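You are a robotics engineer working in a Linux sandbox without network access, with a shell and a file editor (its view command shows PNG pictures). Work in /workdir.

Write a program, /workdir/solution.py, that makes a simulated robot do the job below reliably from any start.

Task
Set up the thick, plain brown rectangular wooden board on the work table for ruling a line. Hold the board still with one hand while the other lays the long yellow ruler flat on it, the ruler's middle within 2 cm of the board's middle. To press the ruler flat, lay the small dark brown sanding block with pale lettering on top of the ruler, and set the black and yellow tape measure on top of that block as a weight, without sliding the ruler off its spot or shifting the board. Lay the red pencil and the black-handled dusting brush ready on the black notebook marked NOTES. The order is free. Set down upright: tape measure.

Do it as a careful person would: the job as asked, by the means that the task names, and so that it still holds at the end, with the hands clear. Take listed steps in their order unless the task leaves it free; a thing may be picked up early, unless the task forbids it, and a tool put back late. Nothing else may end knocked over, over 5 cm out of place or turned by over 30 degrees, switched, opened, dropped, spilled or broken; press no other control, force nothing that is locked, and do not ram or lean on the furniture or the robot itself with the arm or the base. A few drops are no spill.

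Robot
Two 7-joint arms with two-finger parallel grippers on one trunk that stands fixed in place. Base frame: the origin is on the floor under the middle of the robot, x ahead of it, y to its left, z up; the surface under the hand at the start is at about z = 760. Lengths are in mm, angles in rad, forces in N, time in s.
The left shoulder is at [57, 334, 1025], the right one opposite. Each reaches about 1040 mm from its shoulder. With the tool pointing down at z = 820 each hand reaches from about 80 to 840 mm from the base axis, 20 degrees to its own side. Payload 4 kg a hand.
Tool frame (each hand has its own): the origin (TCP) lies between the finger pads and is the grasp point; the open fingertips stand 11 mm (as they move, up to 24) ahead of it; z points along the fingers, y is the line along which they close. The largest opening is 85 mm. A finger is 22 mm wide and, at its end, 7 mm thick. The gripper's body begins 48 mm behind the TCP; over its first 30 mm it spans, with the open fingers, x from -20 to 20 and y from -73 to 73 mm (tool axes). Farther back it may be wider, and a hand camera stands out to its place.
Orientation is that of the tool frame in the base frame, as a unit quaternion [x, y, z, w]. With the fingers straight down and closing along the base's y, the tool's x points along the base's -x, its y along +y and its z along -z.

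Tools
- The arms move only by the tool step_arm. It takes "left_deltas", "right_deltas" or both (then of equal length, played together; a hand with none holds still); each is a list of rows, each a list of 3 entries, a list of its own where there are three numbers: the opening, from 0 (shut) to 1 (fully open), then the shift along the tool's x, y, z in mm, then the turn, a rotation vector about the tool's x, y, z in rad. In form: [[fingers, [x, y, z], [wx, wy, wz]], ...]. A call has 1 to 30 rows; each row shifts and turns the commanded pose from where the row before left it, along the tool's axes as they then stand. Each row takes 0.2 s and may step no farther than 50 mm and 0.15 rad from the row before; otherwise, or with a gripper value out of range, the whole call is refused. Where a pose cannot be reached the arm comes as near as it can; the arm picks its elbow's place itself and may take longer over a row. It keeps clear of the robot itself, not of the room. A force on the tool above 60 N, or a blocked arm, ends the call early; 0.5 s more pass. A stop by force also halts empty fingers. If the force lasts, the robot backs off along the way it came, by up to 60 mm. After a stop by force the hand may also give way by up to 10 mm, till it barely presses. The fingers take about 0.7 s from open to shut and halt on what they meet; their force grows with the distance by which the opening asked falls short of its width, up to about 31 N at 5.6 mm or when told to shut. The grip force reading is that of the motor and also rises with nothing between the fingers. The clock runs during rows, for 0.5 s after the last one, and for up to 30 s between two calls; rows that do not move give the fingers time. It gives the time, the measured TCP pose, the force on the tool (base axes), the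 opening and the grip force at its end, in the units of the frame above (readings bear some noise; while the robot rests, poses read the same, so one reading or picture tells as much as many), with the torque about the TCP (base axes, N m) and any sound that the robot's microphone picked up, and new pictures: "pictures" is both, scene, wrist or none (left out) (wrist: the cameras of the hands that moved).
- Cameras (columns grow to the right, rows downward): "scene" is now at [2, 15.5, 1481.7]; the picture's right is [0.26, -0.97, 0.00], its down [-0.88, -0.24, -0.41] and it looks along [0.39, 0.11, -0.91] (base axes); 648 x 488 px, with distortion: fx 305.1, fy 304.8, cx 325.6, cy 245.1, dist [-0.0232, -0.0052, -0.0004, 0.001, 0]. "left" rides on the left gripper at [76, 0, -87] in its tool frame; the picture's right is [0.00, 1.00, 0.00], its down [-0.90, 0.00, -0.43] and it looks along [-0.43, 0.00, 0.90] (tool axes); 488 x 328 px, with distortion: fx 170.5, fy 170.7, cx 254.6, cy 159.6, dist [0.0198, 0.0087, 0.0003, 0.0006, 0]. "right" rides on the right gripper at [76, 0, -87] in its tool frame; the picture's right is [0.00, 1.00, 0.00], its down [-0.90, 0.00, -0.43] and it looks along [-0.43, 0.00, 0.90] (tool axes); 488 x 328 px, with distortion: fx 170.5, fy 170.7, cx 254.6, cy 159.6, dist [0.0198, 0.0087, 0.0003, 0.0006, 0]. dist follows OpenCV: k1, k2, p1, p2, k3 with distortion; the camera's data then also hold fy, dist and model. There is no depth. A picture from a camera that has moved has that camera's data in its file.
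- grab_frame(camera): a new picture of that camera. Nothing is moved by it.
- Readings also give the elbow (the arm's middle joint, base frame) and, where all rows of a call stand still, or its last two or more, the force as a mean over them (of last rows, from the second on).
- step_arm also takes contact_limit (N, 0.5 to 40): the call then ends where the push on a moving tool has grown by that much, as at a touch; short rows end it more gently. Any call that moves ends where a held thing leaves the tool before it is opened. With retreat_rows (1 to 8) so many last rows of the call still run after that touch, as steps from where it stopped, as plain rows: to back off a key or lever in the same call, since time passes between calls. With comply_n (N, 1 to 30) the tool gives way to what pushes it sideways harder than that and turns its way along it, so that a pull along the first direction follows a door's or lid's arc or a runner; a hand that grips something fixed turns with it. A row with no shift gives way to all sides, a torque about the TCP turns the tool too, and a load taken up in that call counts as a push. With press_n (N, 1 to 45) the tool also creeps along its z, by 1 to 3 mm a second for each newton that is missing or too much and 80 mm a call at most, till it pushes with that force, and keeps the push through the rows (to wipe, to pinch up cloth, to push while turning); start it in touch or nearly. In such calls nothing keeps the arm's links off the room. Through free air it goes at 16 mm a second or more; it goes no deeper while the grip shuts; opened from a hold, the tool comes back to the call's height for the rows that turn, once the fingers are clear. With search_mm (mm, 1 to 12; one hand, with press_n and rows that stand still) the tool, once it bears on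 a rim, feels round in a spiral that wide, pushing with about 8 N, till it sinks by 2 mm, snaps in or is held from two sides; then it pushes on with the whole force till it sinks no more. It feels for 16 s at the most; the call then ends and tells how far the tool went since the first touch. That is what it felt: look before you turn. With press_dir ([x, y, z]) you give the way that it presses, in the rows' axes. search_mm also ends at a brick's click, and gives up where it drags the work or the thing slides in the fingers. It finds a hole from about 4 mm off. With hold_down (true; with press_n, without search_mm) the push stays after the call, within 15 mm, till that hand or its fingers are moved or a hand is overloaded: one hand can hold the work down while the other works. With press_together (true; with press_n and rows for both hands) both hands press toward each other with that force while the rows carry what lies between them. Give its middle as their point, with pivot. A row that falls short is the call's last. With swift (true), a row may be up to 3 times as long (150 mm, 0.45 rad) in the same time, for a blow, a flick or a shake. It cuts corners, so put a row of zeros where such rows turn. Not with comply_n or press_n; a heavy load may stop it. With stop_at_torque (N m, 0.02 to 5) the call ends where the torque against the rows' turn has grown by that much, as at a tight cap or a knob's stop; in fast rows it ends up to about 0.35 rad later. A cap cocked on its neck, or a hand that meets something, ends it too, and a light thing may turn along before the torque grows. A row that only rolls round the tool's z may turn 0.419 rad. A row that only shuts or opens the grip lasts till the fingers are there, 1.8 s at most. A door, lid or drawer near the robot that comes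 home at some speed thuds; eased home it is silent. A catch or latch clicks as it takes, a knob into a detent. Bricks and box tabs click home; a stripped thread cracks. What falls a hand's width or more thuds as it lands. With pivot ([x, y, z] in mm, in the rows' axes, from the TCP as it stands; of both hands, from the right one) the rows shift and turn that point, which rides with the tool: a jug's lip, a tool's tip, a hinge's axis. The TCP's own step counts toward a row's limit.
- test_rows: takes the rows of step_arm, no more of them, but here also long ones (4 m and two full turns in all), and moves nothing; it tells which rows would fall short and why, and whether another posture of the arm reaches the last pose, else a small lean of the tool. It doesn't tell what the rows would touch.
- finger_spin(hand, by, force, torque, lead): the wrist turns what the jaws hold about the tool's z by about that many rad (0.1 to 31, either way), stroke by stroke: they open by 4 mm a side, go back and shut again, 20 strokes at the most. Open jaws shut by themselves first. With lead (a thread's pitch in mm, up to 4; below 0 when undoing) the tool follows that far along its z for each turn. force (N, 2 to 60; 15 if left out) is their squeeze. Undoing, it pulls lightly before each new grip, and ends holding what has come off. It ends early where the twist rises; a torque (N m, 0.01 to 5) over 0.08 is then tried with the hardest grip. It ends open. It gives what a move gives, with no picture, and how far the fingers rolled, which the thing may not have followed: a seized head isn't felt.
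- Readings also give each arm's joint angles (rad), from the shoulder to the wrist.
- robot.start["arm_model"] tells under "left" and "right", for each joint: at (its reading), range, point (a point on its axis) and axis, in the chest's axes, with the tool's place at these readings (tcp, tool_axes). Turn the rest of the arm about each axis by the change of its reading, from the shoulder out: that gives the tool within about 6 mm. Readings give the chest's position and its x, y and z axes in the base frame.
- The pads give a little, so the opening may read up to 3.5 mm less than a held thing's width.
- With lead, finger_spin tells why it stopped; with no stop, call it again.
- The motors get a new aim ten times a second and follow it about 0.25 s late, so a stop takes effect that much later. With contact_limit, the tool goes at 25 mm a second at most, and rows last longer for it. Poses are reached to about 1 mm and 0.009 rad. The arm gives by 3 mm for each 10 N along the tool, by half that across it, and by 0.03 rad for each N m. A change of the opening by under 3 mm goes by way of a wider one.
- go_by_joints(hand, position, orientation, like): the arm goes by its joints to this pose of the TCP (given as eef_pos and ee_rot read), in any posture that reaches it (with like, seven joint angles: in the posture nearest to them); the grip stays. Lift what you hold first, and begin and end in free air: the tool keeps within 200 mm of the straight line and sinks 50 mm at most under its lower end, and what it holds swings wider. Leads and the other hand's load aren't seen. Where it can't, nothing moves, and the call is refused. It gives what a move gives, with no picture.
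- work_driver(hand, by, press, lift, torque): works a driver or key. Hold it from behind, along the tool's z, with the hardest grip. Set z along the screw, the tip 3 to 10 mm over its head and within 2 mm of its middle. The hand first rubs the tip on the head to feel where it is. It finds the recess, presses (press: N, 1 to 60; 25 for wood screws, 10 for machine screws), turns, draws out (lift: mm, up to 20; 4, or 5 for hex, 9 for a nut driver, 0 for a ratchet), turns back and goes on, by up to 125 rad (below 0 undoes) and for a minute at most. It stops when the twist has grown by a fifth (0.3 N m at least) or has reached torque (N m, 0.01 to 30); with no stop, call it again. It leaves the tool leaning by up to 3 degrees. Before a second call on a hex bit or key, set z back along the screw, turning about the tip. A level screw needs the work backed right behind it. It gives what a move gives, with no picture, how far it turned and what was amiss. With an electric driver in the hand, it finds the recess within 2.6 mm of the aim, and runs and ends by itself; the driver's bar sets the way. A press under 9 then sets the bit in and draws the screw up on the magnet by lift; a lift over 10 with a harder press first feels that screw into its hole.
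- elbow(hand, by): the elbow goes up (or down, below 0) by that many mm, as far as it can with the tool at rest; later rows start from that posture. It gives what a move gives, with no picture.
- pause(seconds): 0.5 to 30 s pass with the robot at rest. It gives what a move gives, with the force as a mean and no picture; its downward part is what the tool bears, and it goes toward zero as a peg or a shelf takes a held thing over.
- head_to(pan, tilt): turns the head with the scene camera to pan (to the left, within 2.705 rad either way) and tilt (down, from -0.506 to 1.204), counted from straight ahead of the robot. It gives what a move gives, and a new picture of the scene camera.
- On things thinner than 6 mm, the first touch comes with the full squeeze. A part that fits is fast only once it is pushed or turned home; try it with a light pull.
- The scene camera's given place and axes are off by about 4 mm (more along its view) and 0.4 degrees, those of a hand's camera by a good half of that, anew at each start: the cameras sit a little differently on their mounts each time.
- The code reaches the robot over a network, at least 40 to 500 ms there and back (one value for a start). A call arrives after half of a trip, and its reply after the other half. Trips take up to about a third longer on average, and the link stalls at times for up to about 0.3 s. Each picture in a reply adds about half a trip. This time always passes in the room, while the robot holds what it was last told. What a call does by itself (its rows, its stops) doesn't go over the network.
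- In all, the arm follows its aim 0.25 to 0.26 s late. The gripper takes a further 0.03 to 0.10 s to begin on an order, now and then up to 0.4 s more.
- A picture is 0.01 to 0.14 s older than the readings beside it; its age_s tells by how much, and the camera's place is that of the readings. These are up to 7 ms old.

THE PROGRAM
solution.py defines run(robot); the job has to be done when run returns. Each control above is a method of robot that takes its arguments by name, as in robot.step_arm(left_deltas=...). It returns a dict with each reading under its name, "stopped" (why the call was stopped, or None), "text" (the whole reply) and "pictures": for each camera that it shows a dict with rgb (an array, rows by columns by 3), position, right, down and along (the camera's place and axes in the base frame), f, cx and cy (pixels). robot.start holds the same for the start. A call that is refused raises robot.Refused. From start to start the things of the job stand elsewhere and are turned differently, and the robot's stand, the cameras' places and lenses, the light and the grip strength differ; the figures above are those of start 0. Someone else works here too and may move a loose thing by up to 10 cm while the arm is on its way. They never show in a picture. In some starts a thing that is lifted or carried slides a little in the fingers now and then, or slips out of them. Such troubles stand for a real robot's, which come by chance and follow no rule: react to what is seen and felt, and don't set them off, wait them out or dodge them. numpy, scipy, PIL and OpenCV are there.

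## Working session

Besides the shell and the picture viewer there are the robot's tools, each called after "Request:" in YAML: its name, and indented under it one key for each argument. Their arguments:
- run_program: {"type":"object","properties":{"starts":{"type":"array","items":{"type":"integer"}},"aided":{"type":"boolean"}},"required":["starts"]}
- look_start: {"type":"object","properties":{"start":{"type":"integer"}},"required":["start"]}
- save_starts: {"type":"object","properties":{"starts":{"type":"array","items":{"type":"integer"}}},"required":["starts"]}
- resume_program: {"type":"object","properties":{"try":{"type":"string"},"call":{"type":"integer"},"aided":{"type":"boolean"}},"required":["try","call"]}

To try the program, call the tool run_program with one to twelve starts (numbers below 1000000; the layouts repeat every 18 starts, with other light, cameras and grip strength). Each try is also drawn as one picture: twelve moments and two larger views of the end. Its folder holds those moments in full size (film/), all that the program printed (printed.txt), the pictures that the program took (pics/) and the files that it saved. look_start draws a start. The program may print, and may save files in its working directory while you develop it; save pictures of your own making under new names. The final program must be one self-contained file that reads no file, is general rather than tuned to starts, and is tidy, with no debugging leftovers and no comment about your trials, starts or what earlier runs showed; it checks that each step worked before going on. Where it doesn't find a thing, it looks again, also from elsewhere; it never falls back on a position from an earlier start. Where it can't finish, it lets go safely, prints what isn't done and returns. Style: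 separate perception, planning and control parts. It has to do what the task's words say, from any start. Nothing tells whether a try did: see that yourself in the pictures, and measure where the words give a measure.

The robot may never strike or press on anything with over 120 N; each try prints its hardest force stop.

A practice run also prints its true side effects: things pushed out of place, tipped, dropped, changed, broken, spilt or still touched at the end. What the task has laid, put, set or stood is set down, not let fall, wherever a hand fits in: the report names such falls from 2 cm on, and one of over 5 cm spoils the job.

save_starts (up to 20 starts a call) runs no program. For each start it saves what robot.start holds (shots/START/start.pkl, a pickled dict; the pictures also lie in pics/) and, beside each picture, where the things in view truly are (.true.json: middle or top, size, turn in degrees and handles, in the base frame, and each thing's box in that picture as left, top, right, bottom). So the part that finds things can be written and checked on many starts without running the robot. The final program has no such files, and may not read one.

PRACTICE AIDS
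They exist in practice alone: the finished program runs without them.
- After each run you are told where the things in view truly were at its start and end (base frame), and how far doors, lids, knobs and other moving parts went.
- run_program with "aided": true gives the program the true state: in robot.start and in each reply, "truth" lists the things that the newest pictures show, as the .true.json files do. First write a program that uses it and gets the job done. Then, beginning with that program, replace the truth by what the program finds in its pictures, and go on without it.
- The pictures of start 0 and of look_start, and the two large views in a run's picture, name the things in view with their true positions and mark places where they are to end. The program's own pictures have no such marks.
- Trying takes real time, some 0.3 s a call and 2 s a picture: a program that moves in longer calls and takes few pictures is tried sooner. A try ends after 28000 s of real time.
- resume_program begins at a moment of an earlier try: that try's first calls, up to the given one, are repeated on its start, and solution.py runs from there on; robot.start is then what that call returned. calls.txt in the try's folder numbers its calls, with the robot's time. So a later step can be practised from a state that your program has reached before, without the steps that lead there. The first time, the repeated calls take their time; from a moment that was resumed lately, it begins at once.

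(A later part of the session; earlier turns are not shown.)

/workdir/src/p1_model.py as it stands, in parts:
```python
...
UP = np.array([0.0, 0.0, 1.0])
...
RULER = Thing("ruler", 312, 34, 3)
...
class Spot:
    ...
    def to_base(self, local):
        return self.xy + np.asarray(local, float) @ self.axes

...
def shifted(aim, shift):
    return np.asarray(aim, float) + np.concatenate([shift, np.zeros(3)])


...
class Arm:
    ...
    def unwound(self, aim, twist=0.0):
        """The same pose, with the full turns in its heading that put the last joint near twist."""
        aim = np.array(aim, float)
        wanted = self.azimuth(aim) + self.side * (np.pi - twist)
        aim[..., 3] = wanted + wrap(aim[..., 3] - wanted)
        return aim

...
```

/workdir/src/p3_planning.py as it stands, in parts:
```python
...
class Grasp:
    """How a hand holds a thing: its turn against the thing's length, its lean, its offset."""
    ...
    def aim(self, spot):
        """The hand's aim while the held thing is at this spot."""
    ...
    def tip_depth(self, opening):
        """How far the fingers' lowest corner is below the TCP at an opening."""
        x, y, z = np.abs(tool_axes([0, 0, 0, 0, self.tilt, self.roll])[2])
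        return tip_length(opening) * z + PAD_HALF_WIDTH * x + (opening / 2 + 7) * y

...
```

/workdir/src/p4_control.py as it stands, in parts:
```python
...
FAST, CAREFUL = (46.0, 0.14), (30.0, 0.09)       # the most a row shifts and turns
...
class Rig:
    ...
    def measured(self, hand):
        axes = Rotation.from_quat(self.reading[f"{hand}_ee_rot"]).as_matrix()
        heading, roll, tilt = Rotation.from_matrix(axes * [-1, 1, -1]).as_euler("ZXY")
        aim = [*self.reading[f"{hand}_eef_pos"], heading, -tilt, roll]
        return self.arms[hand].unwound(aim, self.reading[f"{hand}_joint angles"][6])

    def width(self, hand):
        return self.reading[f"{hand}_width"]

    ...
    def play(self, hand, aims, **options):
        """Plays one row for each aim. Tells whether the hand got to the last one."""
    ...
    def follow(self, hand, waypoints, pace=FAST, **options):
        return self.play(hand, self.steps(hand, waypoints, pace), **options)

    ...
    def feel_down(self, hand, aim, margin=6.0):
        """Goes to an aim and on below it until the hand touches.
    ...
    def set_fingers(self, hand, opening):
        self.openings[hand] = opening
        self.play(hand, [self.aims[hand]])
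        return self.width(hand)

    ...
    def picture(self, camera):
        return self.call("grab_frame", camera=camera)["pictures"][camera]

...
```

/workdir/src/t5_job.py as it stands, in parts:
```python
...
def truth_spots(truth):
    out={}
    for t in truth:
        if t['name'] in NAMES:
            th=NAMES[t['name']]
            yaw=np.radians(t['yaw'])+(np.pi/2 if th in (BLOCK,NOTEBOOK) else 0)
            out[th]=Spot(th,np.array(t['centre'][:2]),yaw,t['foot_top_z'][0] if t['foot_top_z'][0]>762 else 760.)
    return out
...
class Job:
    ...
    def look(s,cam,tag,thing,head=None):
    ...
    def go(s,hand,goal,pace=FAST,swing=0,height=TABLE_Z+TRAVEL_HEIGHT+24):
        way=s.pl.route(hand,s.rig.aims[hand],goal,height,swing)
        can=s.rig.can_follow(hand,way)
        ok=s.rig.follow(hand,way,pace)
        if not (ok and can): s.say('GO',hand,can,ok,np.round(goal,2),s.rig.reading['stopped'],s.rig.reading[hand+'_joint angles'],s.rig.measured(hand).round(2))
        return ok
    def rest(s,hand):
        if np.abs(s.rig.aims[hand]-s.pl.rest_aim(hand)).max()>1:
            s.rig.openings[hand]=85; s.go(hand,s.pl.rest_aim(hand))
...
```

Request:
run_program:
  starts: [0,1,2,4]
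  aided: true

```text
start 0: the program ran to its end; ended at 241 s after 160 calls; force stops 0; side effects: none; picture: runs/006_start0/film.png
truly, at the start (base frame, mm): ruler middle [226.0, 494.0, 761.0], turned -90.0 degrees; mahogany blank middle [309.0, 138.0, 775.0], turned -85.0 degrees; sanding block middle [785.0, -280.0, 766.0], turned -86.0 degrees; tape measure middle [368.0, 338.0, 793.0], turned -111.0 degrees; pencil middle [403.0, -4.0, 764.0], turned -169.0 degrees; notebook middle [362.0, -157.0, 766.0], turned 61.0 degrees; dusting brush middle [647.0, 157.0, 771.0], turned -15.0 degrees; oil spray button middle [660.0, -150.0, 877.0], slid to -0.0 (shut 0.0, open 5.0); fretboard oil bottle middle [660.0, -150.0, 813.0], turned 175.0 degrees; microfibre cloth middle [591.0, -94.0, 778.0], its own corners [[521.0, -35.0, 793.0], [537.0, -167.0, 763.0], [678.0, -109.0, 777.0], [642.0, -43.0, 786.0]], 43% lying open; parts box lid middle [710.0, -138.0, 783.0], turned -84.0 degrees; small parts box middle [710.0, -138.0, 770.0], turned -84.0 degrees; wax block middle [738.0, -165.0, 770.0], turned -90.0 degrees; wrench case lid middle [620.0, 357.0, 765.0], turned to 180.0 degrees (shut 0.0, open 180.0); long hex key middle [635.0, 333.0, 766.0], turned -67.0 degrees; guitar pick middle [619.0, 363.0, 764.0], turned -85.0 degrees
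truly, at the end (base frame, mm): ruler middle [310.0, 138.0, 791.0], turned -85.0 degrees; mahogany blank middle [309.0, 138.0, 775.0], turned -85.0 degrees; sanding block middle [310.0, 137.0, 799.0], turned 5.0 degrees; tape measure middle [311.0, 137.0, 839.0], turned 95.0 degrees; pencil middle [374.0, -133.0, 777.0], turned 151.0 degrees; notebook middle [362.0, -157.0, 766.0], turned 61.0 degrees; dusting brush middle [349.0, -181.0, 784.0], turned -29.0 degrees
truly, parts that move: oil spray button slides from 0 (shut) to 5 (open) mm: -0 at the start, -0 to -0 on the way, -0 at the end; wrench case lid turns from 0 (shut) to 180 (open) degrees: 180 at the start, 180 to 180 on the way, 180 at the end; file case lid turns from 0 (shut) to 180 (open) degrees: 180 at the start, 180 to 180 on the way, 180 at the end; winder chuck turns from 0 (shut) to 360 (open) degrees: -0 at the start, -0 to -0 on the way, -0 at the end; sanitiser lid turns from 0 (shut) to 100 (open) degrees: -0 at the start, -0 to -0 on the way, -0 at the end; sanitiser start button slides from 0 (shut) to 1 (open) mm: -0 at the start, -0 to -0 on the way, -0 at the end; sixth tuning peg turns from 0 (shut) to 360 (open) degrees: 0 at the start, 0 to 0 on the way, 0 at the end; fifth tuning peg turns from 0 (shut) to 360 (open) degrees: 0 at the start, 0 to 0 on the way, 0 at the end
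 ] plan s 0.1
[103.3] touch 0.2429064622643864 [-1.     0.414 -2.694 -0.003 -0.     0.002] [-1.105, 0.515, -0.258, 2.428, 0.073, 0.335, -0.77]
[106.2] width 34.0 [-1.8    0.114  0.206  0.    -0.     0.001] [-0.7, 0.2, 0.1] 30.3
[106.2]    inhand ruler [ 0.1 -0.2] -0.7 tilt 0 w 34.0
[108.7] lifted True 34.0 None
[108.7]    inhand ruler [ 0.2 -0.2] -0.6 tilt 1 w 34.0
[110.3] hold 2.06 [370.64  55.22 816.18  -3.67   0.6    0.  ] ruler turn 0.0
[115.2]    inhand ruler [ 0.1 -0.1] -0.4 tilt 1 w 34.0
[122.0] hold touch -0.384189088159701
[125.5] press 10.04
[125.5] put ruler 0.52 [309.39 133.5  814.79   4.8    0.16   0.  ]
[130.6]    inhand ruler [ 0.4 -0.2] -0.4 tilt 1 w 34.0
[130.6]    inhand ruler [ 0.4 -0.2] -0.4 tilt 1 w 34.0
[130.6]    inhand ruler [ 0.4 -0.2] -0.4 tilt 1 w 34.0
[133.4]    inhand ruler [ 0.2 -0.3] -0.6 tilt 1 w 34.0
[140.5] down 0.4058564727989733 None [ 0.507  0.097  0.406  0.001  0.002 -0.001] [0.134, 0.469, -0.518, 2.328, 0.33, 0.312, -2.562]
[144.5] placed err [0.1 1. ] 0.0
[146.1] still 10.18
[152.0] pick sanding block 0.3 right [ 3.14 -0.16  0.    0.  ] plan s 0.1
[165.3] touch 0.5006533330697494 [ 0.734 -0.537 -6.499  0.002 -0.    -0.   ] [-0.052, 1.18, -0.365, 0.791, 0.387, 1.059, -0.162]
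[168.2] width 59.7 [ 0.534  0.563 -0.099  0.005 -0.    -0.002] [0.5, 0.2, 1.1] 30.7
[168.2]    inhand sanding block [-0.5  0.5] 0.6 tilt 0 w 59.7
[170.8] lifted True 59.7 None
[170.8]    inhand sanding block [-0.5  0.2] 1.8 tilt 0 w 59.7
[172.4] put sanding block 0.06 [310.2  135.67 814.5   -1.48  -0.16   0.  ]
[178.8]    inhand sanding block [-1.1 -0.4] 0.2 tilt 0 w 59.7
[181.0]    inhand sanding block [-1.2 -0.6] 0.7 tilt 0 w 59.7
[188.4] down -0.5987833572638692 None [ 0.096 -0.169 -0.599  0.004 -0.003 -0.005] [0.586, 0.836, -0.719, 1.658, 0.641, 0.747, 0.112]
[192.4] placed err [-1.   0.1] 0.0
[192.4] pick tape measure 0.2 left [0. 0. 0. 0.] plan s 0.0
[209.9] width 32.0 [ 1.2   -0.7   -0.308  0.001  0.002 -0.001] [-2.0, 0.7, 0.6] 30.9
[209.9]    inhand tape measure [ 0.4 -0.1] -0.2 tilt 0 w 32.0
[212.4] lifted True 32.0 None
[212.4]    inhand tape measure [-0.2  0.5] -0.2 tilt 1 w 32.0
[213.9] put tape measure 0.08 [310.   137.   849.41   1.66   0.     0.  ]
[223.2]    inhand tape measure [-0.  -0.5] -6.0 tilt 0 w 32.0
[225.3]    inhand tape measure [-0.  -0.2] -5.4 tilt 0 w 32.0
[231.6] down 5.692307692307736 None [ 1.1   -0.2    5.692  0.005  0.     0.003] [0.159, 0.412, -0.632, 2.183, 0.393, 0.66, 0.415]
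[235.3] placed err [-0.1 -1. ] 0.0

start 1: the program ran to its end; ended at 219 s after 161 calls; force stops 0; side effects: none; picture: runs/006_start1/film.png
truly, at the start (base frame, mm): ruler middle [418.0, 381.0, 761.0], turned -90.0 degrees; mahogany blank middle [469.0, 110.0, 775.0], turned 96.0 degrees; sanding block middle [885.0, -430.0, 766.0], turned -86.0 degrees; tape measure middle [338.0, 209.0, 793.0], turned -166.0 degrees; pencil middle [384.0, -145.0, 764.0], turned 2.0 degrees; notebook middle [434.0, -281.0, 766.0], turned -107.0 degrees; dusting brush middle [747.0, 7.0, 771.0], turned -15.0 degrees; wrench case lid middle [720.0, 207.0, 765.0], turned to 180.0 degrees (shut 0.0, open 180.0); guitar pick middle [719.0, 213.0, 764.0], turned -85.0 degrees; long hex key middle [735.0, 183.0, 766.0], turned -67.0 degrees; sanitiser lid middle [704.0, 324.0, 781.0], turned to -0.0 degrees (shut 0.0, open 100.0); long hex bit middle [775.0, 180.0, 783.0], turned -90.0 degrees; long hex bit middle [783.0, 180.0, 783.0], turned -90.0 degrees; sanitiser box middle [707.0, 324.0, 765.0], turned -90.0 degrees; long hex bit middle [791.0, 180.0, 783.0], turned -90.0 degrees; sanitiser start button middle [732.0, 326.0, 787.0], slid to -0.0 (shut 0.0, open 1.0)
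truly, at the end (base frame, mm): ruler middle [472.0, 109.0, 791.0], turned -95.0 degrees; mahogany blank middle [469.0, 110.0, 775.0], turned 96.0 degrees; sanding block middle [471.0, 110.0, 799.0], turned -5.0 degrees; tape measure middle [470.0, 112.0, 839.0], turned -95.0 degrees; pencil middle [426.0, -307.0, 777.0], turned -17.0 degrees; notebook middle [434.0, -281.0, 766.0], turned -107.0 degrees; dusting brush middle [443.0, -255.0, 784.0], turned -17.0 degrees
truly, parts that move: wrench case lid turns from 0 (shut) to 180 (open) degrees: 180 at the start, 180 to 180 on the way, 180 at the end; sanitiser lid turns from 0 (shut) to 100 (open) degrees: -0 at the start, -0 to -0 on the way, -0 at the end; sanitiser start button slides from 0 (shut) to 1 (open) mm: -0 at the start, -0 to -0 on the way, -0 at the end; oil spray button slides from 0 (shut) to 5 (open) mm: -0 at the start, -0 to -0 on the way, -0 at the end; file case lid turns from 0 (shut) to 180 (open) degrees: 180 at the start, 180 to 180 on the way, 180 at the end; winder chuck turns from 0 (shut) to 360 (open) degrees: -0 at the start, -0 to -0 on the way, -0 at the end; winder trigger slides from 0 (shut) to 4 (open) mm: -0 at the start, -0 to -0 on the way, -0 at the end; fifth tuning peg turns from 0 (shut) to 360 (open) degrees: 0 at the start, 0 to 0 on the way, 0 at the end
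.4] 0.0 tilt 0 w 33.8
[100.5] lifted True 33.8 None
[100.5]    inhand ruler [-0.1  0.4] -0.2 tilt 0 w 33.8
[101.8] hold 1.43 [526.96  23.1  816.18  -4.19   0.6    0.  ] ruler turn 170.0
[107.2]    inhand ruler [-0.   0.4] -0.8 tilt 0 w 33.8
[113.4] hold touch -0.28418908815967825
[116.8] press 9.44
[116.8] put ruler 0.29 [469.   110.   813.34   4.64   0.     0.  ]
[120.9]    inhand ruler [-0.3  0.5] -0.1 tilt 0 w 33.8
[120.9]    inhand ruler [-0.3  0.5] -0.1 tilt 0 w 33.8
[120.9]    inhand ruler [-0.3  0.5] -1.1 tilt 0 w 33.8
[123.1]    inhand ruler [0.2 0.5] 0.0 tilt 0 w 33.8
[130.1] down 0.4615384615383391 None [ 1.1   -0.4    0.462  0.002 -0.002  0.004] [0.646, 0.66, 0.232, 1.766, -0.208, 0.737, -1.808]
[133.9] placed err [0.8 3.1] 0.0
[135.2] still 9.73
[141.1] pick sanding block 0.83 right [ 3.14 -0.48  0.    0.  ] plan s 0.0
[145.7] GO right True False [ 802.1  -435.8   932.97   -3.07   -0.48    0.  ] None [-0.515, 0.99, -0.831, 1.031, 0.749, 0.897, -0.147] [ 803.3  -434.8   925.1    -3.07   -0.47   -0.  ]
[145.7] pick sanding block 0.83 right [ 3.14 -0.48  0.    0.  ] plan s 0.1
[155.5] touch 0.16775933080532468 [ 0.799 -0.85  -6.273  0.     0.005  0.   ] [-0.363, 1.325, -0.761, 0.702, 0.798, 0.826, -0.063]
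[158.3] width 60.1 [-0.101  0.65   0.527  0.002  0.003  0.001] [-0.2, 0.1, -0.1] 25.7
[158.3]    inhand sanding block [0.1 0.3] -1.0 tilt 0 w 60.1
[160.5] lifted True 60.1 None
[160.5]    inhand sanding block [0.1 1. ] -1.8 tilt 0 w 60.1
[161.8] put sanding block 0.09 [471.56 104.01 815.97  -1.66  -0.48   0.  ]
[167.7]    inhand sanding block [-0.2 -0.4] -0.7 tilt 0 w 60.1
[169.8]    inhand sanding block [-0.2 -0.1] 0.1 tilt 0 w 60.1
[176.5] down 0.6266758492054123 None [-0.663  0.792  0.527 -0.001  0.001  0.003] [0.08, 1.037, -1.007, 1.653, 0.946, 0.569, 0.103]
[180.4] placed err [0.9 1.1] 0.0
[180.4] pick tape measure 0.15 right [0. 0. 0. 0.] plan s 0.0
[192.1] width 32.1 [ 0.    -0.1   -0.908  0.006  0.004  0.001] [0.1, -0.3, -0.6] 26.3
[192.1]    inhand tape measure [-0.  -0.1] 0.4 tilt 1 w 32.1
[194.4] lifted True 32.1 None
[194.4]    inhand tape measure [-0.3 -0.2] 0.1 tilt 1 w 32.1
[195.8] put tape measure 0.07 [471.   110.   849.41  -1.66   0.     0.  ]
[200.7]    inhand tape measure [ 0.3 -0.2] 0.2 tilt 0 w 32.1
[202.5]    inhand tape measure [-0.3 -0.2] 1.5 tilt 0 w 32.1
[209.7] down -1.0076923076923094 None [-0.3    2.2   -0.908  0.007 -0.003 -0.   ] [0.442, 1.052, -0.923, 1.136, 0.801, 1.299, 0.199]
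[213.7] placed err [-1.9 -1.2] 0.0

start 2: the program ran to its end; ended at 251 s after 184 calls; force stops 0; side effects: none; picture: runs/006_start2/film.png
truly, at the start (base frame, mm): ruler middle [306.0, 521.0, 761.0], turned -90.0 degrees; mahogany blank middle [330.0, 80.0, 775.0], turned -90.0 degrees; sanding block middle [785.0, -330.0, 766.0], turned -86.0 degrees; tape measure middle [340.0, 241.0, 793.0], turned -81.0 degrees; pencil middle [201.0, 149.0, 764.0], turned 92.0 degrees; notebook middle [344.0, -209.0, 766.0], turned -55.0 degrees; dusting brush middle [647.0, 107.0, 771.0], turned -15.0 degrees; oil spray button middle [660.0, -200.0, 877.0], slid to -0.0 (shut 0.0, open 5.0); microfibre cloth middle [591.0, -144.0, 778.0], its own corners [[521.0, -85.0, 793.0], [537.0, -217.0, 763.0], [678.0, -159.0, 777.0], [642.0, -93.0, 786.0]], 43% lying open; fretboard oil bottle middle [660.0, -200.0, 813.0], turned 175.0 degrees; parts box lid middle [710.0, -188.0, 783.0], turned -84.0 degrees; file case lid middle [621.0, -12.0, 763.0], turned to 180.0 degrees (shut 0.0, open 180.0); small parts box middle [710.0, -188.0, 770.0], turned -84.0 degrees; nut file middle [664.0, -17.0, 766.0], turned -89.0 degrees; file case middle [679.0, -12.0, 766.0], turned -90.0 degrees; wax block middle [738.0, -215.0, 770.0], turned -90.0 degrees
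truly, at the end (base frame, mm): ruler middle [329.0, 80.0, 791.0], turned -140.0 degrees; mahogany blank middle [330.0, 80.0, 775.0], turned -90.0 degrees; sanding block middle [328.0, 80.0, 799.0], turned -50.0 degrees; tape measure middle [327.0, 80.0, 839.0], turned -140.0 degrees; pencil middle [329.0, -187.0, 777.0], turned 35.0 degrees; notebook middle [344.0, -209.0, 766.0], turned -55.0 degrees; dusting brush middle [359.0, -232.0, 784.0], turned -145.0 degrees
truly, parts that move: oil spray button slides from 0 (shut) to 5 (open) mm: -0 at the start, -0 to -0 on the way, -0 at the end; file case lid turns from 0 (shut) to 180 (open) degrees: 180 at the start, 180 to 180 on the way, 180 at the end; wrench case lid turns from 0 (shut) to 180 (open) degrees: 180 at the start, 180 to 180 on the way, 180 at the end; winder chuck turns from 0 (shut) to 360 (open) degrees: -0 at the start, -0 to -0 on the way, -0 at the end; sanitiser lid turns from 0 (shut) to 100 (open) degrees: -0 at the start, -0 to -0 on the way, -0 at the end; sanitiser start button slides from 0 (shut) to 1 (open) mm: -0 at the start, -0 to -0 on the way, -0 at the end; winder trigger slides from 0 (shut) to 4 (open) mm: -0 at the start, -0 to -0 on the way, -0 at the end; sixth tuning peg turns from 0 (shut) to 360 (open) degrees: 0 at the start, 0 to 0 on the way, 0 at the end
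 0. 0.] plan s 0.2
[130.3] touch 0.2352941176469585 [ 0.6    0.6   -2.738 -0.    -0.    -0.003] [-0.281, 0.552, 0.169, 2.229, -0.237, 0.38, -0.942]
[132.9] width 33.9 [ 0.7    0.5    0.262 -0.    -0.    -0.003] [0.3, -0.1, 0.4] 22.7
[132.9]    inhand ruler [0.5 0.3] 0.2 tilt 0 w 33.9
[135.0] lifted True 33.9 None
[135.0]    inhand ruler [0.3 0.8] -0.3 tilt 0 w 33.9
[136.4] hold 3.08 [308.   -13.66 816.18  -4.71   0.6    0.  ] ruler turn -50.0
[141.3]    inhand ruler [ 0.2 -0.2] -0.8 tilt 0 w 33.9
[148.1] hold touch -0.1841890881596555
[151.5] press 9.38
[151.5] put ruler 0.14 [330.    80.   813.34   3.84   0.     0.  ]
[157.1]    inhand ruler [0.2 0.7] 0.1 tilt 1 w 33.9
[157.1]    inhand ruler [0.2 0.7] 0.1 tilt 1 w 33.9
[157.1]    inhand ruler [0.2 0.7] 0.1 tilt 1 w 33.9
[159.6]    inhand ruler [1.  0.2] 0.1 tilt 0 w 33.9
[167.3] down 0.36153846153843006 None [-0.4    0.1    0.362 -0.002  0.001 -0.004] [0.637, 0.52, -0.147, 2.079, 0.138, 0.557, -1.578]
[171.1] placed err [ 0.8 -0.6] 0.0
[172.5] still 9.14
[178.0] pick sanding block 0.26 right [ 3.14 -0.08  0.    0.  ] plan s 0.0
[189.9] touch 2.3504692761376873 [ 1.104  0.477 -4.702 -0.002 -0.    -0.001] [-0.098, 1.257, -0.382, 0.593, 0.377, 1.25, -0.052]
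[192.6] width 60.1 [ 0.604  0.977  2.298  0.004 -0.002 -0.001] [-0.8, -0.3, 1.1] 22.6
[192.6]    inhand sanding block [-0.6  0.1] -1.8 tilt 0 w 60.1
[194.8] lifted True 60.1 None
[194.8]    inhand sanding block [-1.1 -0.1] -3.4 tilt 0 w 60.1
[196.2] put sanding block 0.03 [328.15  79.29 813.8   -2.44  -0.08   0.  ]
[202.6]    inhand sanding block [-0.6 -0.3] -2.6 tilt 0 w 60.1
[204.5]    inhand sanding block [-1.2 -0.3] -2.4 tilt 0 w 60.1
[211.1] down 2.297697418087182 None [-0.452  0.511  2.298 -0.006  0.002  0.003] [0.679, 0.726, -0.511, 1.74, 0.546, 0.745, -0.778]
[214.7] placed err [-0.8  0.6] 0.0
[214.7] pick tape measure 0.09 right [0. 0. 0. 0.] plan s 0.0
[225.0] width 31.7 [ 0.     0.4   -1.408  0.004 -0.    -0.006] [-0.9, -0.2, 0.2] 23.2
[225.0]    inhand tape measure [ 0.4 -0.1] 0.9 tilt 0 w 31.7
[227.3] lifted True 31.7 None
[227.3]    inhand tape measure [ 0.9 -0.5] 0.7 tilt 0 w 31.7
[228.7] put tape measure 0.03 [328.    80.   849.41  -2.44   0.     0.  ]
[233.3]    inhand tape measure [ 0.5 -0.4] 1.9 tilt 1 w 31.7
[235.2]    inhand tape measure [ 0.6 -0.2] 1.8 tilt 1 w 31.7
[242.4] down -1.5076923076923094 None [ 0.     0.2   -1.508 -0.004  0.001 -0.003] [0.637, 0.724, -0.572, 1.625, 0.459, 0.932, -0.679]
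[246.5] placed err [ 0.8 -0.6] 0.0

start 4: the program ran to its end; ended at 395 s after 273 calls; force stops 0; side effects: stock ruler was dropped, not set down; ruler was let fall 11 cm into its place; picture: runs/006_start4/film.png
truly, at the start (base frame, mm): ruler middle [289.0, 564.0, 761.0], turned -90.0 degrees; mahogany blank middle [269.0, 179.0, 775.0], turned 7.0 degrees; sanding block middle [785.0, -280.0, 766.0], turned -86.0 degrees; tape measure middle [395.0, 425.0, 793.0], turned -5.0 degrees; pencil middle [381.0, -37.0, 764.0], turned 94.0 degrees; notebook middle [258.0, -150.0, 766.0], turned 13.0 degrees; dusting brush middle [647.0, 157.0, 771.0], turned -15.0 degrees; oil spray button middle [661.0, -150.0, 877.0], slid to -0.0 (shut 0.0, open 5.0); microfibre cloth middle [591.0, -94.0, 778.0], its own corners [[521.0, -35.0, 793.0], [537.0, -167.0, 763.0], [679.0, -108.0, 777.0], [642.0, -43.0, 786.0]], 43% lying open; fretboard oil bottle middle [661.0, -150.0, 813.0], turned 175.0 degrees; winder chuck middle [604.0, 546.0, 785.0], turned to -0.0 degrees (shut 0.0, open 360.0); tuner power button middle [539.0, 943.0, 795.0], slid to -0.0 (shut 0.0, open 2.0); grey table runner middle [587.0, 520.0, 761.0], turned -93.0 degrees; bench tuner middle [510.0, 975.0, 777.0], turned -82.0 degrees; string winder middle [676.0, 590.0, 784.0], turned 78.0 degrees; sanitiser lid middle [603.0, 474.0, 781.0], turned to -0.0 degrees (shut 0.0, open 100.0)
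truly, at the end (base frame, mm): ruler middle [269.0, 178.0, 791.0], turned 7.0 degrees; mahogany blank middle [269.0, 179.0, 775.0], turned 7.0 degrees; sanding block middle [270.0, 179.0, 799.0], turned -83.0 degrees; tape measure middle [268.0, 179.0, 839.0], turned 7.0 degrees; pencil middle [231.0, -157.0, 777.0], turned 103.0 degrees; notebook middle [258.0, -150.0, 766.0], turned 13.0 degrees; dusting brush middle [284.0, -144.0, 784.0], turned -77.0 degrees
truly, parts that move: oil spray button slides from 0 (shut) to 5 (open) mm: -0 at the start, -0 to -0 on the way, -0 at the end; winder chuck turns from 0 (shut) to 360 (open) degrees: -0 at the start, -0 to -0 on the way, -0 at the end; tuner power button slides from 0 (shut) to 2 (open) mm: -0 at the start, -0 to -0 on the way, -0 at the end; sanitiser lid turns from 0 (shut) to 100 (open) degrees: -0 at the start, -0 to -0 on the way, -0 at the end; file case lid turns from 0 (shut) to 180 (open) degrees: 180 at the start, 180 to 180 on the way, 180 at the end; sanitiser start button slides from 0 (shut) to 1 (open) mm: -0 at the start, -0 to -0 on the way, -0 at the end; winder trigger slides from 0 (shut) to 4 (open) mm: -0 at the start, -0 to -0 on the way, -0 at the end; wrench case lid turns from 0 (shut) to 180 (open) degrees: 180 at the start, 180 to 180 on the way, 180 at the end
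 s 0.1
[263.8] touch None [  1.029  -0.368 -16.543   0.005   0.001   0.004] [1.187, 0.761, -0.232, 1.635, 0.12, 0.792, -1.302]
[266.7] width 33.7 [  1.029  -0.168 -13.443   0.005   0.001   0.004] [-0.9, 0.3, -0.1] 28.7
[266.7]    inhand ruler [-1.  0.] 13.9 tilt 0 w 33.7
[268.9] lifted False 33.7 None
[268.9]    inhand ruler [-0.9 -0.4] 13.7 tilt 0 w 33.7
[270.6] hold 0.81 [350.   243.26 816.18   4.19   0.6    0.  ] ruler turn 0.0
[273.8]    inhand ruler [-0.7 -0. ] 13.6 tilt 0 w 33.7
[280.3] hold touch -0.28418908815967825
[283.8] press 10.67
[283.8] put ruler 0.11 [213.14 172.14 814.14  -3.02   0.08   0.  ]
[286.8]    inhand ruler [-1.6 -0.3] 14.4 tilt 0 w 33.7
[286.8]    inhand ruler [-1.6 -0.3] 14.4 tilt 0 w 33.7
[286.8]    inhand ruler [-1.6 -0.3] 14.4 tilt 0 w 33.7
[289.4]    inhand ruler [-1.9  0.3] 13.5 tilt 0 w 33.7
[296.7] down -0.24319974704724245 None [ 0.958 -0.142 -0.243 -0.006 -0.002 -0.001] [1.098, 0.794, -0.225, 1.487, 0.112, 0.909, -1.213]
[301.1] placed err [-0.1 -1. ] 0.0
[302.6] still 10.53
[308.8] pick sanding block 0.35 right [ 3.14 -0.16  0.    0.  ] plan s 0.0
[324.0] touch 0.3006533330697039 [-0.266 -1.237 -6.699  0.     0.004 -0.001] [0.262, 1.187, 0.6, 0.82, -0.628, 1.112, 0.276]
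[326.7] width 60.3 [-0.266 -1.837  0.001  0.003  0.004 -0.002] [-1.0, -0.1, 0.0] 28.7
[326.7]    inhand sanding block [ 0.3 -0.2] -0.5 tilt 0 w 60.3
[329.3] lifted True 60.3 None
[329.3]    inhand sanding block [ 0.9 -0.3] -0.0 tilt 0 w 60.3
[330.8] put sanding block 0.11 [266.68 177.71 814.5   -3.02  -0.16   0.  ]
[338.9]    inhand sanding block [0.6 0.2] -0.2 tilt 1 w 60.3
[340.9]    inhand sanding block [0.1 0. ] 0.3 tilt 1 w 60.3
[348.2] down -0.298783357263801 None [-0.078  0.185 -0.299  0.004  0.002  0.   ] [1.48, 0.782, 0.367, 1.541, -0.162, 0.785, -0.986]
[352.8] placed err [0.1 1. ] 0.0
[352.8] pick tape measure 0.11 left [3.14 0.   0.   0.  ] plan s 0.0
[368.8] width 31.8 [ 1.    -0.1   -3.008 -0.001 -0.006 -0.008] [-0.2, -0.6, 0.2] 28.9
[368.8]    inhand tape measure [-1.  0.] 2.5 tilt 0 w 31.8
[371.2] lifted True 31.8 None
[371.2]    inhand tape measure [-0.6 -0.5] 3.2 tilt 0 w 31.8
[372.8] put tape measure 0.07 [269.   179.   849.41   3.26   0.     0.  ]
[377.3]    inhand tape measure [-1.2  0.2] 2.9 tilt 0 w 31.8
[379.3]    inhand tape measure [-0.9  0. ] 2.9 tilt 0 w 31.8
[386.5] down -3.2076923076922412 None [ 0.2    0.    -3.208  0.002 -0.006 -0.004] [0.426, 0.271, -0.241, 2.377, 0.145, 0.504, -0.909]
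[390.6] placed err [-1.   0.1] 0.0
```

```bash
cd /workdir; for s in 0 1 2; do echo == $s; grep -E 'LOST|MOVED|GO|lifted False' runs/006_start$s/printed.txt | cut -c1-150; done; echo == 4; grep -E 'LOST|MOVED|GO|lifted|pick|inhand ruler|put|placed' runs/006_start4/printed.txt | cut -c1-120 | sed -n '9,62p'
```

```text
== 0
== 1
[145.7] GO right True False [ 802.1  -435.8   932.97   -3.07   -0.48    0.  ] None [-0.515, 0.99, -0.831, 1.031, 0.749, 0.897, -0.147] [ 803.3  -434.8
== 2
[103.8]    MOVED ruler [306. 521.] [330. 497.] 0 at low ruler
[106.2]    MOVED ruler [330. 497.] [366. 460.] 1 at hover ruler
[118.4] lifted False 0.1 stopped in row 3 (left hand): the held thing left the tool; the commanded pose is now the measured one
[119.7] LOST None 802.6 None
== 4
[85.2] pick ruler 0.23 left [0. 0. 0. 0.] plan s 0.1
[100.2]    inhand ruler [-0.  10.2] -3.8 tilt 0 w 0.0
[101.7] lifted False 0.0 stopped in row 3 (left hand): the held thing left the tool; the commanded pose is now the measu
[101.7]    inhand ruler [1.6 9.9] -19.1 tilt 0 w 0.0
[103.2] LOST None 801.9 None
[105.1] pick ruler 0.23 left [0. 0. 0. 0.] plan s 0.1
[117.1]    inhand ruler [ 0.6 -0.2] -1.0 tilt 0 w 34.1
[119.4] lifted True 34.1 None
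[119.4]    inhand ruler [ 0.5 -0. ] -0.6 tilt 1 w 34.1
[125.7]    inhand ruler [0.9 0.1] -0.2 tilt 1 w 34.1
[135.8] put ruler 0.62 [269.   179.   813.34   0.3    0.     0.  ]
[148.8]    inhand ruler [ 1.  -0.1] -1.1 tilt 1 w 34.1
[148.8]    inhand ruler [0.1 0.2] -1.1 tilt 1 w 34.1
[148.8]    inhand ruler [0.1 0.2] -1.1 tilt 1 w 34.1
[150.9]    inhand ruler [ 1.7 16.7] -108.5 tilt 0 w 0.1
[152.4] LOST None 921.3 None
[156.1] pick ruler 2.06 left [3.14 0.16 0.   0.  ] plan s 0.1
[176.8]    inhand ruler [-0.4  0.3] 0.1 tilt 0 w 33.7
[179.0] lifted True 33.7 None
[179.0]    inhand ruler [-0.5  0. ] 0.1 tilt 0 w 33.7
[185.7]    inhand ruler [-0.5  0. ] 0.2 tilt 0 w 33.7
[196.7] put ruler 0.54 [273.02 181.05 814.79   0.47   0.16   0.  ]
[199.8] GO left True False [273.02 181.05 934.79   0.47   0.16   0.  ] stopped in row 12 (left hand): the held thing lef
[201.0] LOST stopped in row 12 (left hand): the held thing left the tool; the commanded pose is now the measured one 936
[202.7]    MOVED ruler [285. 202.] [234. 181.] -15 at lost ruler
[204.8] pick ruler 2.06 left [3.14 0.24 0.   0.  ] plan s 0.1
[221.5]    inhand ruler [-0.6 -0.5] -0.6 tilt 0 w 33.9
[223.7] lifted True 33.9 None
[223.7]    inhand ruler [-0.7  0.1] -0.4 tilt 0 w 33.9
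[230.1]    inhand ruler [-0.4 -0.2] 0.7 tilt 0 w 33.9
[241.2] put ruler 0.45 [271.17 180.64 815.29   0.65   0.24   0.  ]
[243.6] GO left True False [271.17 180.64 935.29   0.65   0.24   0.  ] stopped in row 8 (left hand): the held thing left
[244.8] LOST stopped in row 8 (left hand): the held thing left the tool; the commanded pose is now the measured one 934.
[246.5]    MOVED ruler [263. 185.] [208. 160.] 2 at lost ruler
[248.4] pick ruler 1.6 right [  3.14   0.08   0.   -50.  ] plan s 0.1
[266.7]    inhand ruler [-1.  0.] 13.9 tilt 0 w 33.7
[268.9] lifted False 33.7 None
[268.9]    inhand ruler [-0.9 -0.4] 13.7 tilt 0 w 33.7
[273.8]    inhand ruler [-0.7 -0. ] 13.6 tilt 0 w 33.7
[283.8] put ruler 0.11 [213.14 172.14 814.14  -3.02   0.08   0.  ]
[286.8]    inhand ruler [-1.6 -0.3] 14.4 tilt 0 w 33.7
[286.8]    inhand ruler [-1.6 -0.3] 14.4 tilt 0 w 33.7
[286.8]    inhand ruler [-1.6 -0.3] 14.4 tilt 0 w 33.7
[289.4]    inhand ruler [-1.9  0.3] 13.5 tilt 0 w 33.7
[301.1] placed err [-0.1 -1. ] 0.0
[308.8] pick sanding block 0.35 right [ 3.14 -0.16  0.    0.  ] plan s 0.0
[329.3] lifted True 60.3 None
[330.8] put sanding block 0.11 [266.68 177.71 814.5   -3.02  -0.16   0.  ]
[352.8] placed err [0.1 1. ] 0.0
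[352.8] pick tape measure 0.11 left [3.14 0.   0.   0.  ] plan s 0.0
[371.2] lifted True 31.8 None
[372.8] put tape measure 0.07 [269.   179.   849.41   3.26   0.     0.  ]
[390.6] placed err [-1.   0.1] 0.0
```

```bash
cd /workdir; grep -n -A6 '85.2. pick' runs/006_start4/printed.txt | cut -c1-170; grep -h -E 'touch' runs/00[56]_start*/printed.txt | grep -v hold | cut -c1-75 | awk '{printf "%s %.2f | ", $1,$3}'; echo; sed -n '1,400p' runs/006_start4/calls.txt | awk '$2>147 && $2<154'; python3 - <<'E'
import pickle
L=pickle.load(open('/workdir/runs/006_start4/log.pkl','rb'))
for tag,th,r,held in L:
    if 85<r['clock']<106 or 148<r['clock']<156:
        print(tag,r['clock'],r['left_eef_pos'],r['left_ee_rot'],r['left_width'],[ (t['centre'],t['yaw'],t['tilt']) for t in r['truth'] if t['name']=='ruler'])
E
```

```text
23:[85.2] pick ruler 0.23 left [0. 0. 0. 0.] plan s 0.1
24-[97.8] touch 0.2352941176469585 [-0.4   -1.    -2.738 -0.003 -0.     0.003] [-0.614, 0.546, 0.25, 2.255, -0.365, 0.374, -0.398]
25-[100.2] width 0.0 [-0.2    0.     3.262 -0.003 -0.003  0.006] [-0.5, 0.2, 7.5] 19.1
26-[100.2]    inhand ruler [-0.  10.2] -3.8 tilt 0 w 0.0
27-[101.7] lifted False 0.0 stopped in row 3 (left hand): the held thing left the tool; the commanded pose is now the measured one
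28-[101.7]    inhand ruler [1.6 9.9] -19.1 tilt 0 w 0.0
29-[103.2] LOST None 801.9 None
[29.2] -0.22 | [59.9] 1.55 | [91.7] 0.34 | [137.2] -0.06 | [180.5] 0.14 | [196.6] -0.16 | [257.6] 2.75 | [25.5] 0.08 | [41.8] -0.02 | [73.4] 0.48 | [108.8] 0.06 | [170.1] 0.42 | [195.6] 0.32 | [222.9] 0.40 | [29.4] -0.22 | [65.0] 1.45 | [103.3] 0.24 | [165.3] 0.50 | [26.8] 0.08 | [62.4] 1.39 | [96.6] 0.04 | [155.5] 0.17 | [28.7] -0.12 | [67.5] 1.55 | [114.7] 0.14 | [130.3] 0.24 | [189.9] 2.35 | [25.7] -0.02 | [60.1] 1.35 | [97.8] 0.24 | [114.9] 0.34 | [174.5] 0.04 | [219.4] -0.10 | [263.8] 0.00 | [324.0] 0.30 | 
100 147.6 s step_arm
101 148.8 s pause
102 149.0 s grab_frame
103 149.3 s grab_frame
104 149.6 s grab_frame
105 150.9 s step_arm
106 151.1 s grab_frame
107 152.4 s pause
placed 85.2 [284.7, -143.7, 935.3] [0.784, -0.621, -0.001, 0.001] 85.1 [([289.0, 564.0, 761.0], -90.0, 0)]
hover 91.0 [288.0, 566.0, 932.7] [0.708, 0.706, -0.003, -0.001] 85.1 [([289.0, 564.0, 761.0], -90.0, 0)]
low 92.9 [289.5, 564.0, 814.3] [0.705, 0.709, -0.002, -0.001] 52.0 [([289.0, 564.0, 761.0], -90.0, 0)]
grip 100.2 [288.8, 564.0, 786.6] [0.708, 0.706, 0.003, 0.001] 0.0 [([299.0, 564.0, 761.0], -90.0, 0)]
lift 101.7 [289.1, 565.6, 801.9] [0.708, 0.706, 0.003, 0.002] 0.0 [([299.0, 564.0, 761.0], -90.0, 0)]
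lost 105.1 [288.5, 565.6, 800.8] [0.708, 0.706, 0.002, 0.002] 85.1 [([299.0, 564.0, 761.0], -90.0, 0)]
lost 105.1 [288.5, 565.6, 800.8] [0.708, 0.706, 0.002, 0.002] 85.1 [([299.0, 564.0, 761.0], -90.0, 0)]
over 148.8 [271.0, 178.8, 935.9] [-0.154, 0.988, -0.004, -0.001] 34.1 [([272.0, 179.0, 913.0], 17.0, 1)]
over 148.8 [271.0, 178.8, 935.9] [-0.154, 0.988, -0.004, -0.001] 34.1 [([271.0, 179.0, 913.0], 17.0, 1)]
over 148.8 [271.0, 178.8, 935.9] [-0.154, 0.988, -0.004, -0.001] 34.1 [([271.0, 179.0, 913.0], 17.0, 1)]
near 150.9 [272.5, 178.6, 921.3] [-0.154, 0.988, -0.005, -0.001] 0.1 [([269.0, 195.0, 791.0], 20.0, 0)]
lost 154.1 [272.5, 178.6, 922.2] [-0.154, 0.988, -0.004, -0.001] 85.1 [([269.0, 195.0, 791.0], 20.0, 0)]
lost 154.1 [272.5, 178.6, 922.2] [-0.154, 0.988, -0.004, -0.001] 85.1 [([269.0, 195.0, 791.0], 20.0, 0)]
```

```bash
cd /workdir; cat > src/x_ruler.py <<'E'

def run(robot):
    job=Job(robot); s=job; rig=s.rig; hand='left'
    s.rest('right'); s.look('scene','survey',None,head=(0.15,0.95))
    def ruler():
        return [t for t in rig.reading['truth'] if t['name']=='ruler'][0]
    first=True
    home=s.spots[RULER]
    for tips,ask,turn in [(0.1,0,0),(0.7,0,0),(1.3,0,0),(-1.5,0,0),(0.1,31.5,0),(0.7,31.5,0),(1.3,31.5,0),(-1.5,31.5,0),(-3,0,0),(0.1,0,0)]:
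        spot=truth_spots(rig.reading['truth'])[RULER]
        g=Grasp(hand,RULER,0 if np.sin(spot.yaw)<0 else np.pi,0,0,0); aim=rig.arms[hand].unwound(g.aim(spot))
        rig.openings[hand]=44
        if first:
            s.go(hand,shifted(aim,40*UP))
        rig.follow(hand,[shifted(aim,10*UP)])
        rise=g.tip_depth(34)-g.tip_depth(44)
        t=rig.feel_down(hand,shifted(aim,-(0.1+rise)*UP),margin=2)
        z0=rig.measured(hand)[2]
        rig.play(hand,[shifted(rig.aims[hand],(tips+rise)*UP)])
        w=rig.set_fingers(hand,ask); z1=rig.measured(hand)[2]; f=rig.reading[hand+'_contact_force']; gf=rig.reading[hand+'_grasp_force']
        if first: rig.picture(hand); first=False
        a=shifted(rig.arms[hand].unwound(g.aim(home)),10*UP); n=0; ws=[]
        ok=rig.follow(hand,[shifted(aim,10*UP),a],CAREFUL)
        while ok and n<4:
            b=a+[40,60,0,0.25,0,0]; c=a+[-20,60,8,-0.25,0,0]
            ok=rig.follow(hand,[b,c,a,b,c,a,b,a],CAREFUL) and rig.width(hand)>30; n+=ok; ws.append((rig.width(hand),ruler()['tilt'],round(ruler()['centre'][2]-rig.measured(hand)[2],1)))
        print(tips,ask,'touch',round(t,2),z0,z1,'w',w,gf,f[2],'held',n,ws)
        if ok: rig.feel_down(hand,shifted(a,-10*UP),margin=2)
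        rig.set_fingers(hand,44); rig.follow(hand,[shifted(rig.aims[hand],12*UP)])
    spot=truth_spots(rig.reading['truth'])[RULER]
    rig.openings[hand]=85
    a=np.array([*spot.to_base([0,0]),800,np.pi/2,0,0]); a[1]+=156+40
    rig.follow(hand,[shifted(rig.aims[hand],60*UP)])
    s.go(hand,np.array([spot.xy[0],spot.xy[1]+156-30,800,np.pi/2,0.25,0]),height=860); rig.picture(hand)
E
cat src/p1_model.py src/p3_planning.py src/p4_control.py src/t5_job.py src/x_ruler.py > solution.py
```

```text
(no output)
```

Request:
run_program:
  starts: [13]
  aided: true

```text
start 13: the program ran to its end; ended at 301 s after 129 calls; force stops 0; side effects: none; picture: runs/007_start13/film.png
truly, at the start (base frame, mm): ruler middle [438.0, 380.0, 761.0], turned -90.0 degrees; mahogany blank middle [414.0, 67.0, 775.0], turned 153.0 degrees; sanding block middle [885.0, -330.0, 766.0], turned -86.0 degrees; tape measure middle [310.0, 242.0, 793.0], turned -59.0 degrees; pencil middle [350.0, -141.0, 764.0], turned 90.0 degrees; notebook middle [473.0, -196.0, 766.0], turned -180.0 degrees; dusting brush middle [747.0, 107.0, 771.0], turned -15.0 degrees; oil spray button middle [760.0, -200.0, 877.0], slid to -0.0 (shut 0.0, open 5.0); long hex key middle [735.0, 283.0, 766.0], turned -67.0 degrees; wrench case lid middle [720.0, 307.0, 765.0], turned to 180.0 degrees (shut 0.0, open 180.0); guitar pick middle [719.0, 313.0, 764.0], turned -85.0 degrees; file case lid middle [721.0, -12.0, 763.0], turned to 180.0 degrees (shut 0.0, open 180.0); microfibre cloth middle [691.0, -144.0, 778.0], its own corners [[621.0, -85.0, 793.0], [637.0, -217.0, 763.0], [778.0, -159.0, 777.0], [742.0, -93.0, 786.0]], 43% lying open; long hex bit middle [775.0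, 280.0, 783.0], turned -90.0 degrees; long hex bit middle [783.0, 280.0, 783.0], turned -90.0 degrees; long hex bit middle [791.0, 280.0, 783.0], turned -90.0 degrees
truly, at the end (base frame, mm): ruler middle [441.0, 381.0, 761.0], turned -90.0 degrees; mahogany blank middle [414.0, 67.0, 775.0], turned 153.0 degrees; sanding block middle [885.0, -330.0, 766.0], turned -86.0 degrees; tape measure middle [310.0, 242.0, 793.0], turned -59.0 degrees; pencil middle [350.0, -141.0, 764.0], turned 90.0 degrees; notebook middle [473.0, -196.0, 766.0], turned -180.0 degrees; dusting brush middle [747.0, 107.0, 771.0], turned -15.0 degrees; grey table runner middle [687.0, 470.0, 761.0], turned -93.0 degrees; winder chuck middle [704.0, 496.0, 785.0], turned to -0.0 degrees (shut 0.0, open 360.0); sanitiser lid middle [704.0, 424.0, 781.0], turned to -0.0 degrees (shut 0.0, open 100.0); sanitiser box middle [707.0, 424.0, 765.0], turned -90.0 degrees; string winder middle [776.0, 540.0, 784.0], turned 78.0 degrees; winder trigger middle [772.0, 531.0, 783.0], slid to -0.0 (shut 0.0, open 4.0); guitar pick middle [719.0, 313.0, 764.0], turned -85.0 degrees; wrench case lid middle [720.0, 307.0, 765.0], turned to 180.0 degrees (shut 0.0, open 180.0); wrench case middle [807.0, 307.0, 775.0], turned -90.0 degrees
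truly, parts that move: oil spray button slides from 0 (shut) to 5 (open) mm: -0 at the start, -0 to -0 on the way, -0 at the end; wrench case lid turns from 0 (shut) to 180 (open) degrees: 180 at the start, 180 to 180 on the way, 180 at the end; file case lid turns from 0 (shut) to 180 (open) degrees: 180 at the start, 180 to 180 on the way, 180 at the end; sanitiser lid turns from 0 (shut) to 100 (open) degrees: -0 at the start, -0 to -0 on the way, -0 at the end; sanitiser start button slides from 0 (shut) to 1 (open) mm: -0 at the start, -0 to -0 on the way, -0 at the end; winder chuck turns from 0 (shut) to 360 (open) degrees: -0 at the start, -0 to -0 on the way, -0 at the end; winder trigger slides from 0 (shut) to 4 (open) mm: -0 at the start, -0 to -0 on the way, -0 at the end
0.1 0 touch 0.06 781.9 786.8 w 0.0 22.4 6.9 held 0 []
0.7 0 touch 0.26 782.1 786.6 w 0.0 22.1 4.5 held 0 []
1.3 0 touch 0.16 782.0 786.6 w 0.0 22.0 5.7 held 0 []
-1.5 0 touch 0.36 782.2 783.3 w 34.1 31.2 3.6 held 4 [(34.1, 0, np.float64(-21.9)), (34.1, 0, np.float64(-21.8)), (34.1, 0, np.float64(-22.1)), (34.1, 0, np.float64(-21.7))]
0.1 31.5 touch 0.36 782.2 783.4 w 34.2 9.4 0.5 held 4 [(34.2, 0, np.float64(-22.3)), (34.2, 0, np.float64(-22.0)), (34.2, 1, np.float64(-22.2)), (34.2, 0, np.float64(-21.8))]
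0.7 31.5 touch 0.36 782.2 785.6 w 31.9 0.3 3.5 held 4 [(31.9, 0, np.float64(-32.7)), (31.9, 0, np.float64(-31.7)), (31.9, 0, np.float64(-31.2)), (31.9, 0, np.float64(-30.2))]
1.3 31.5 touch 0.06 781.9 785.9 w 31.7 0.2 2.9 held 4 [(31.7, 0, np.float64(-32.1)), (31.7, 0, np.float64(-32.0)), (31.7, 0, np.float64(-31.6)), (31.7, 0, np.float64(-30.7))]
-1.5 31.5 touch 0.26 782.1 783.4 w 34.3 12.5 5.5 held 4 [(34.3, 0, np.float64(-22.3)), (34.3, 0, np.float64(-22.2)), (34.3, 0, np.float64(-21.5)), (34.3, 1, np.float64(-21.7))]
-3 0 touch -0.04 781.8 783.2 w 33.9 31.4 7.3 held 4 [(33.9, 0, np.float64(-21.9)), (33.9, 0, np.float64(-21.8)), (33.9, 0, np.float64(-22.4)), (33.9, 0, np.float64(-21.4))]
0.1 0 touch 0.26 782.1 783.9 w 33.9 31.1 -0.8 held 2 [(33.9, 1, np.float64(-22.3)), (33.9, 1, np.float64(-22.1)), (0.1, 0, np.float64(-31.5))]
```

```bash
cd /workdir; ls runs/007_start13/pics | grep png; python3 - <<'E'
import cv2,glob,numpy as np
f=sorted(glob.glob('/workdir/runs/007_start13/pics/*left.png'))[1:]
ims=[cv2.resize(cv2.imread(x)[40:280,150:360],None,fx=3,fy=3,interpolation=cv2.INTER_CUBIC) for x in f]
cv2.imwrite('/workdir/view/a.png',np.hstack(ims))
E
```

```text
000_left.png
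000_right.png
000_scene.png
005_scene.png
016_left.png
162_left.png
```

View /workdir/view/a.png

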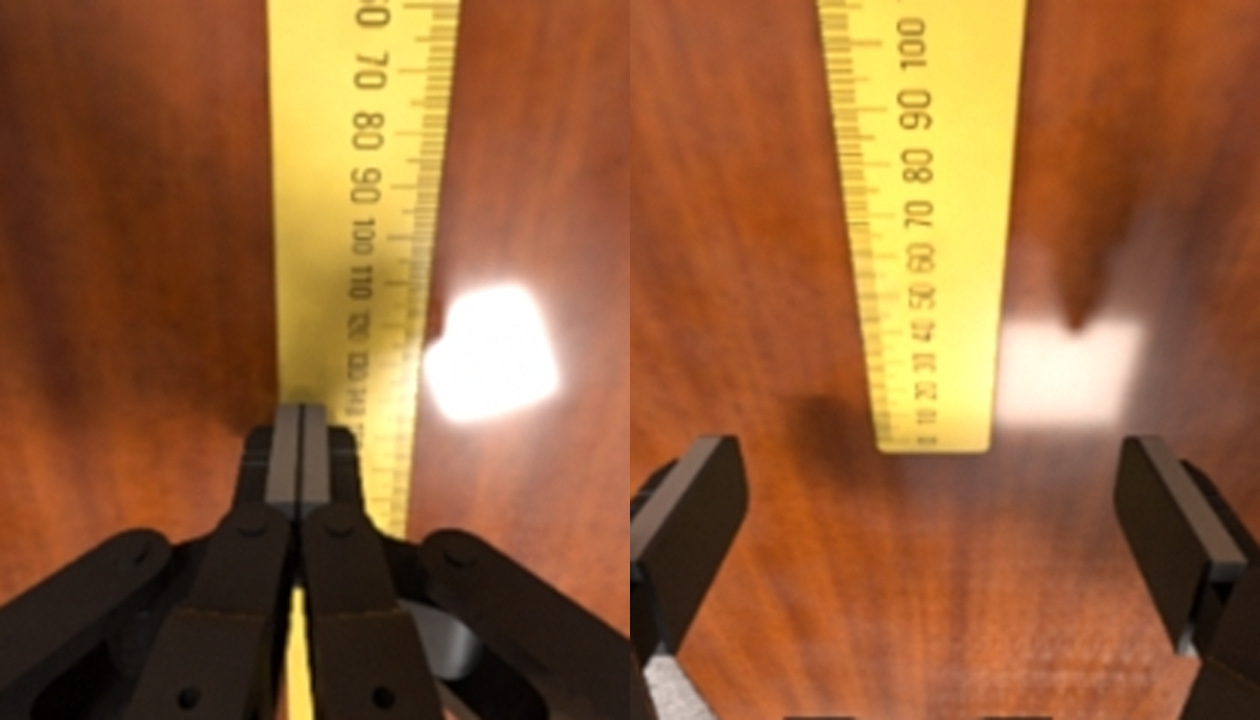

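```bash
cd /workdir; python3 - <<'E'
s=open('src/x_ruler.py').read()
a=s.index("    for tips,ask,turn"); b=s.index("\n",a)
s=s[:a]+"    for tips,ask,tilt,op in [(-2,0,0,52),(-2,0,0.16,52),(-2,0,0.32,52),(-2,0,-0.24,52),(-2,0,-0.5,52),(-2,31,0,52),(-2,31,0.32,52),(-2,31,-0.24,52),(-1,0,0,52),(-1,0,0.16,52),(-3.5,0,0.16,52),(-2,0,0.08,52)]:"+s[b:]
s=s.replace("else np.pi,0,0,0)","else np.pi,tilt,0,0)").replace("rig.openings[hand]=44","rig.openings[hand]=op").replace("tip_depth(44)","tip_depth(op)")
s=s.replace("rig.follow(hand,[shifted(aim,10*UP)])\n","rig.follow(hand,[shifted(aim,14*UP)])\n")
s=s.replace("n<4","n<3").replace("print(tips,ask,","print(tips,ask,tilt,").replace("round(ruler()['centre'][2]-rig.measured(hand)[2],1)","float(round(ruler()['centre'][2]-g.spot(rig.measured(hand)).base-2,1))")
s=s.replace("[b,c,a,b,c,a,b,a],CAREFUL","[b,c,a,b,c,a,b,c,a,b,c,a,b,a],FAST").replace("[40,60,0,0.25,0,0]","[40,-40,0,0.25,0,0]").replace("[-20,60,8,-0.25,0,0]","[20,40,25,-0.25,0,0]")
s=s[:s.rindex("    spot=truth_spots")]
open('src/x_ruler.py','w').write(s)
E
cat src/p1_model.py src/p3_planning.py src/p4_control.py src/t5_job.py src/x_ruler.py > solution.py
```

```text
(no output)
```

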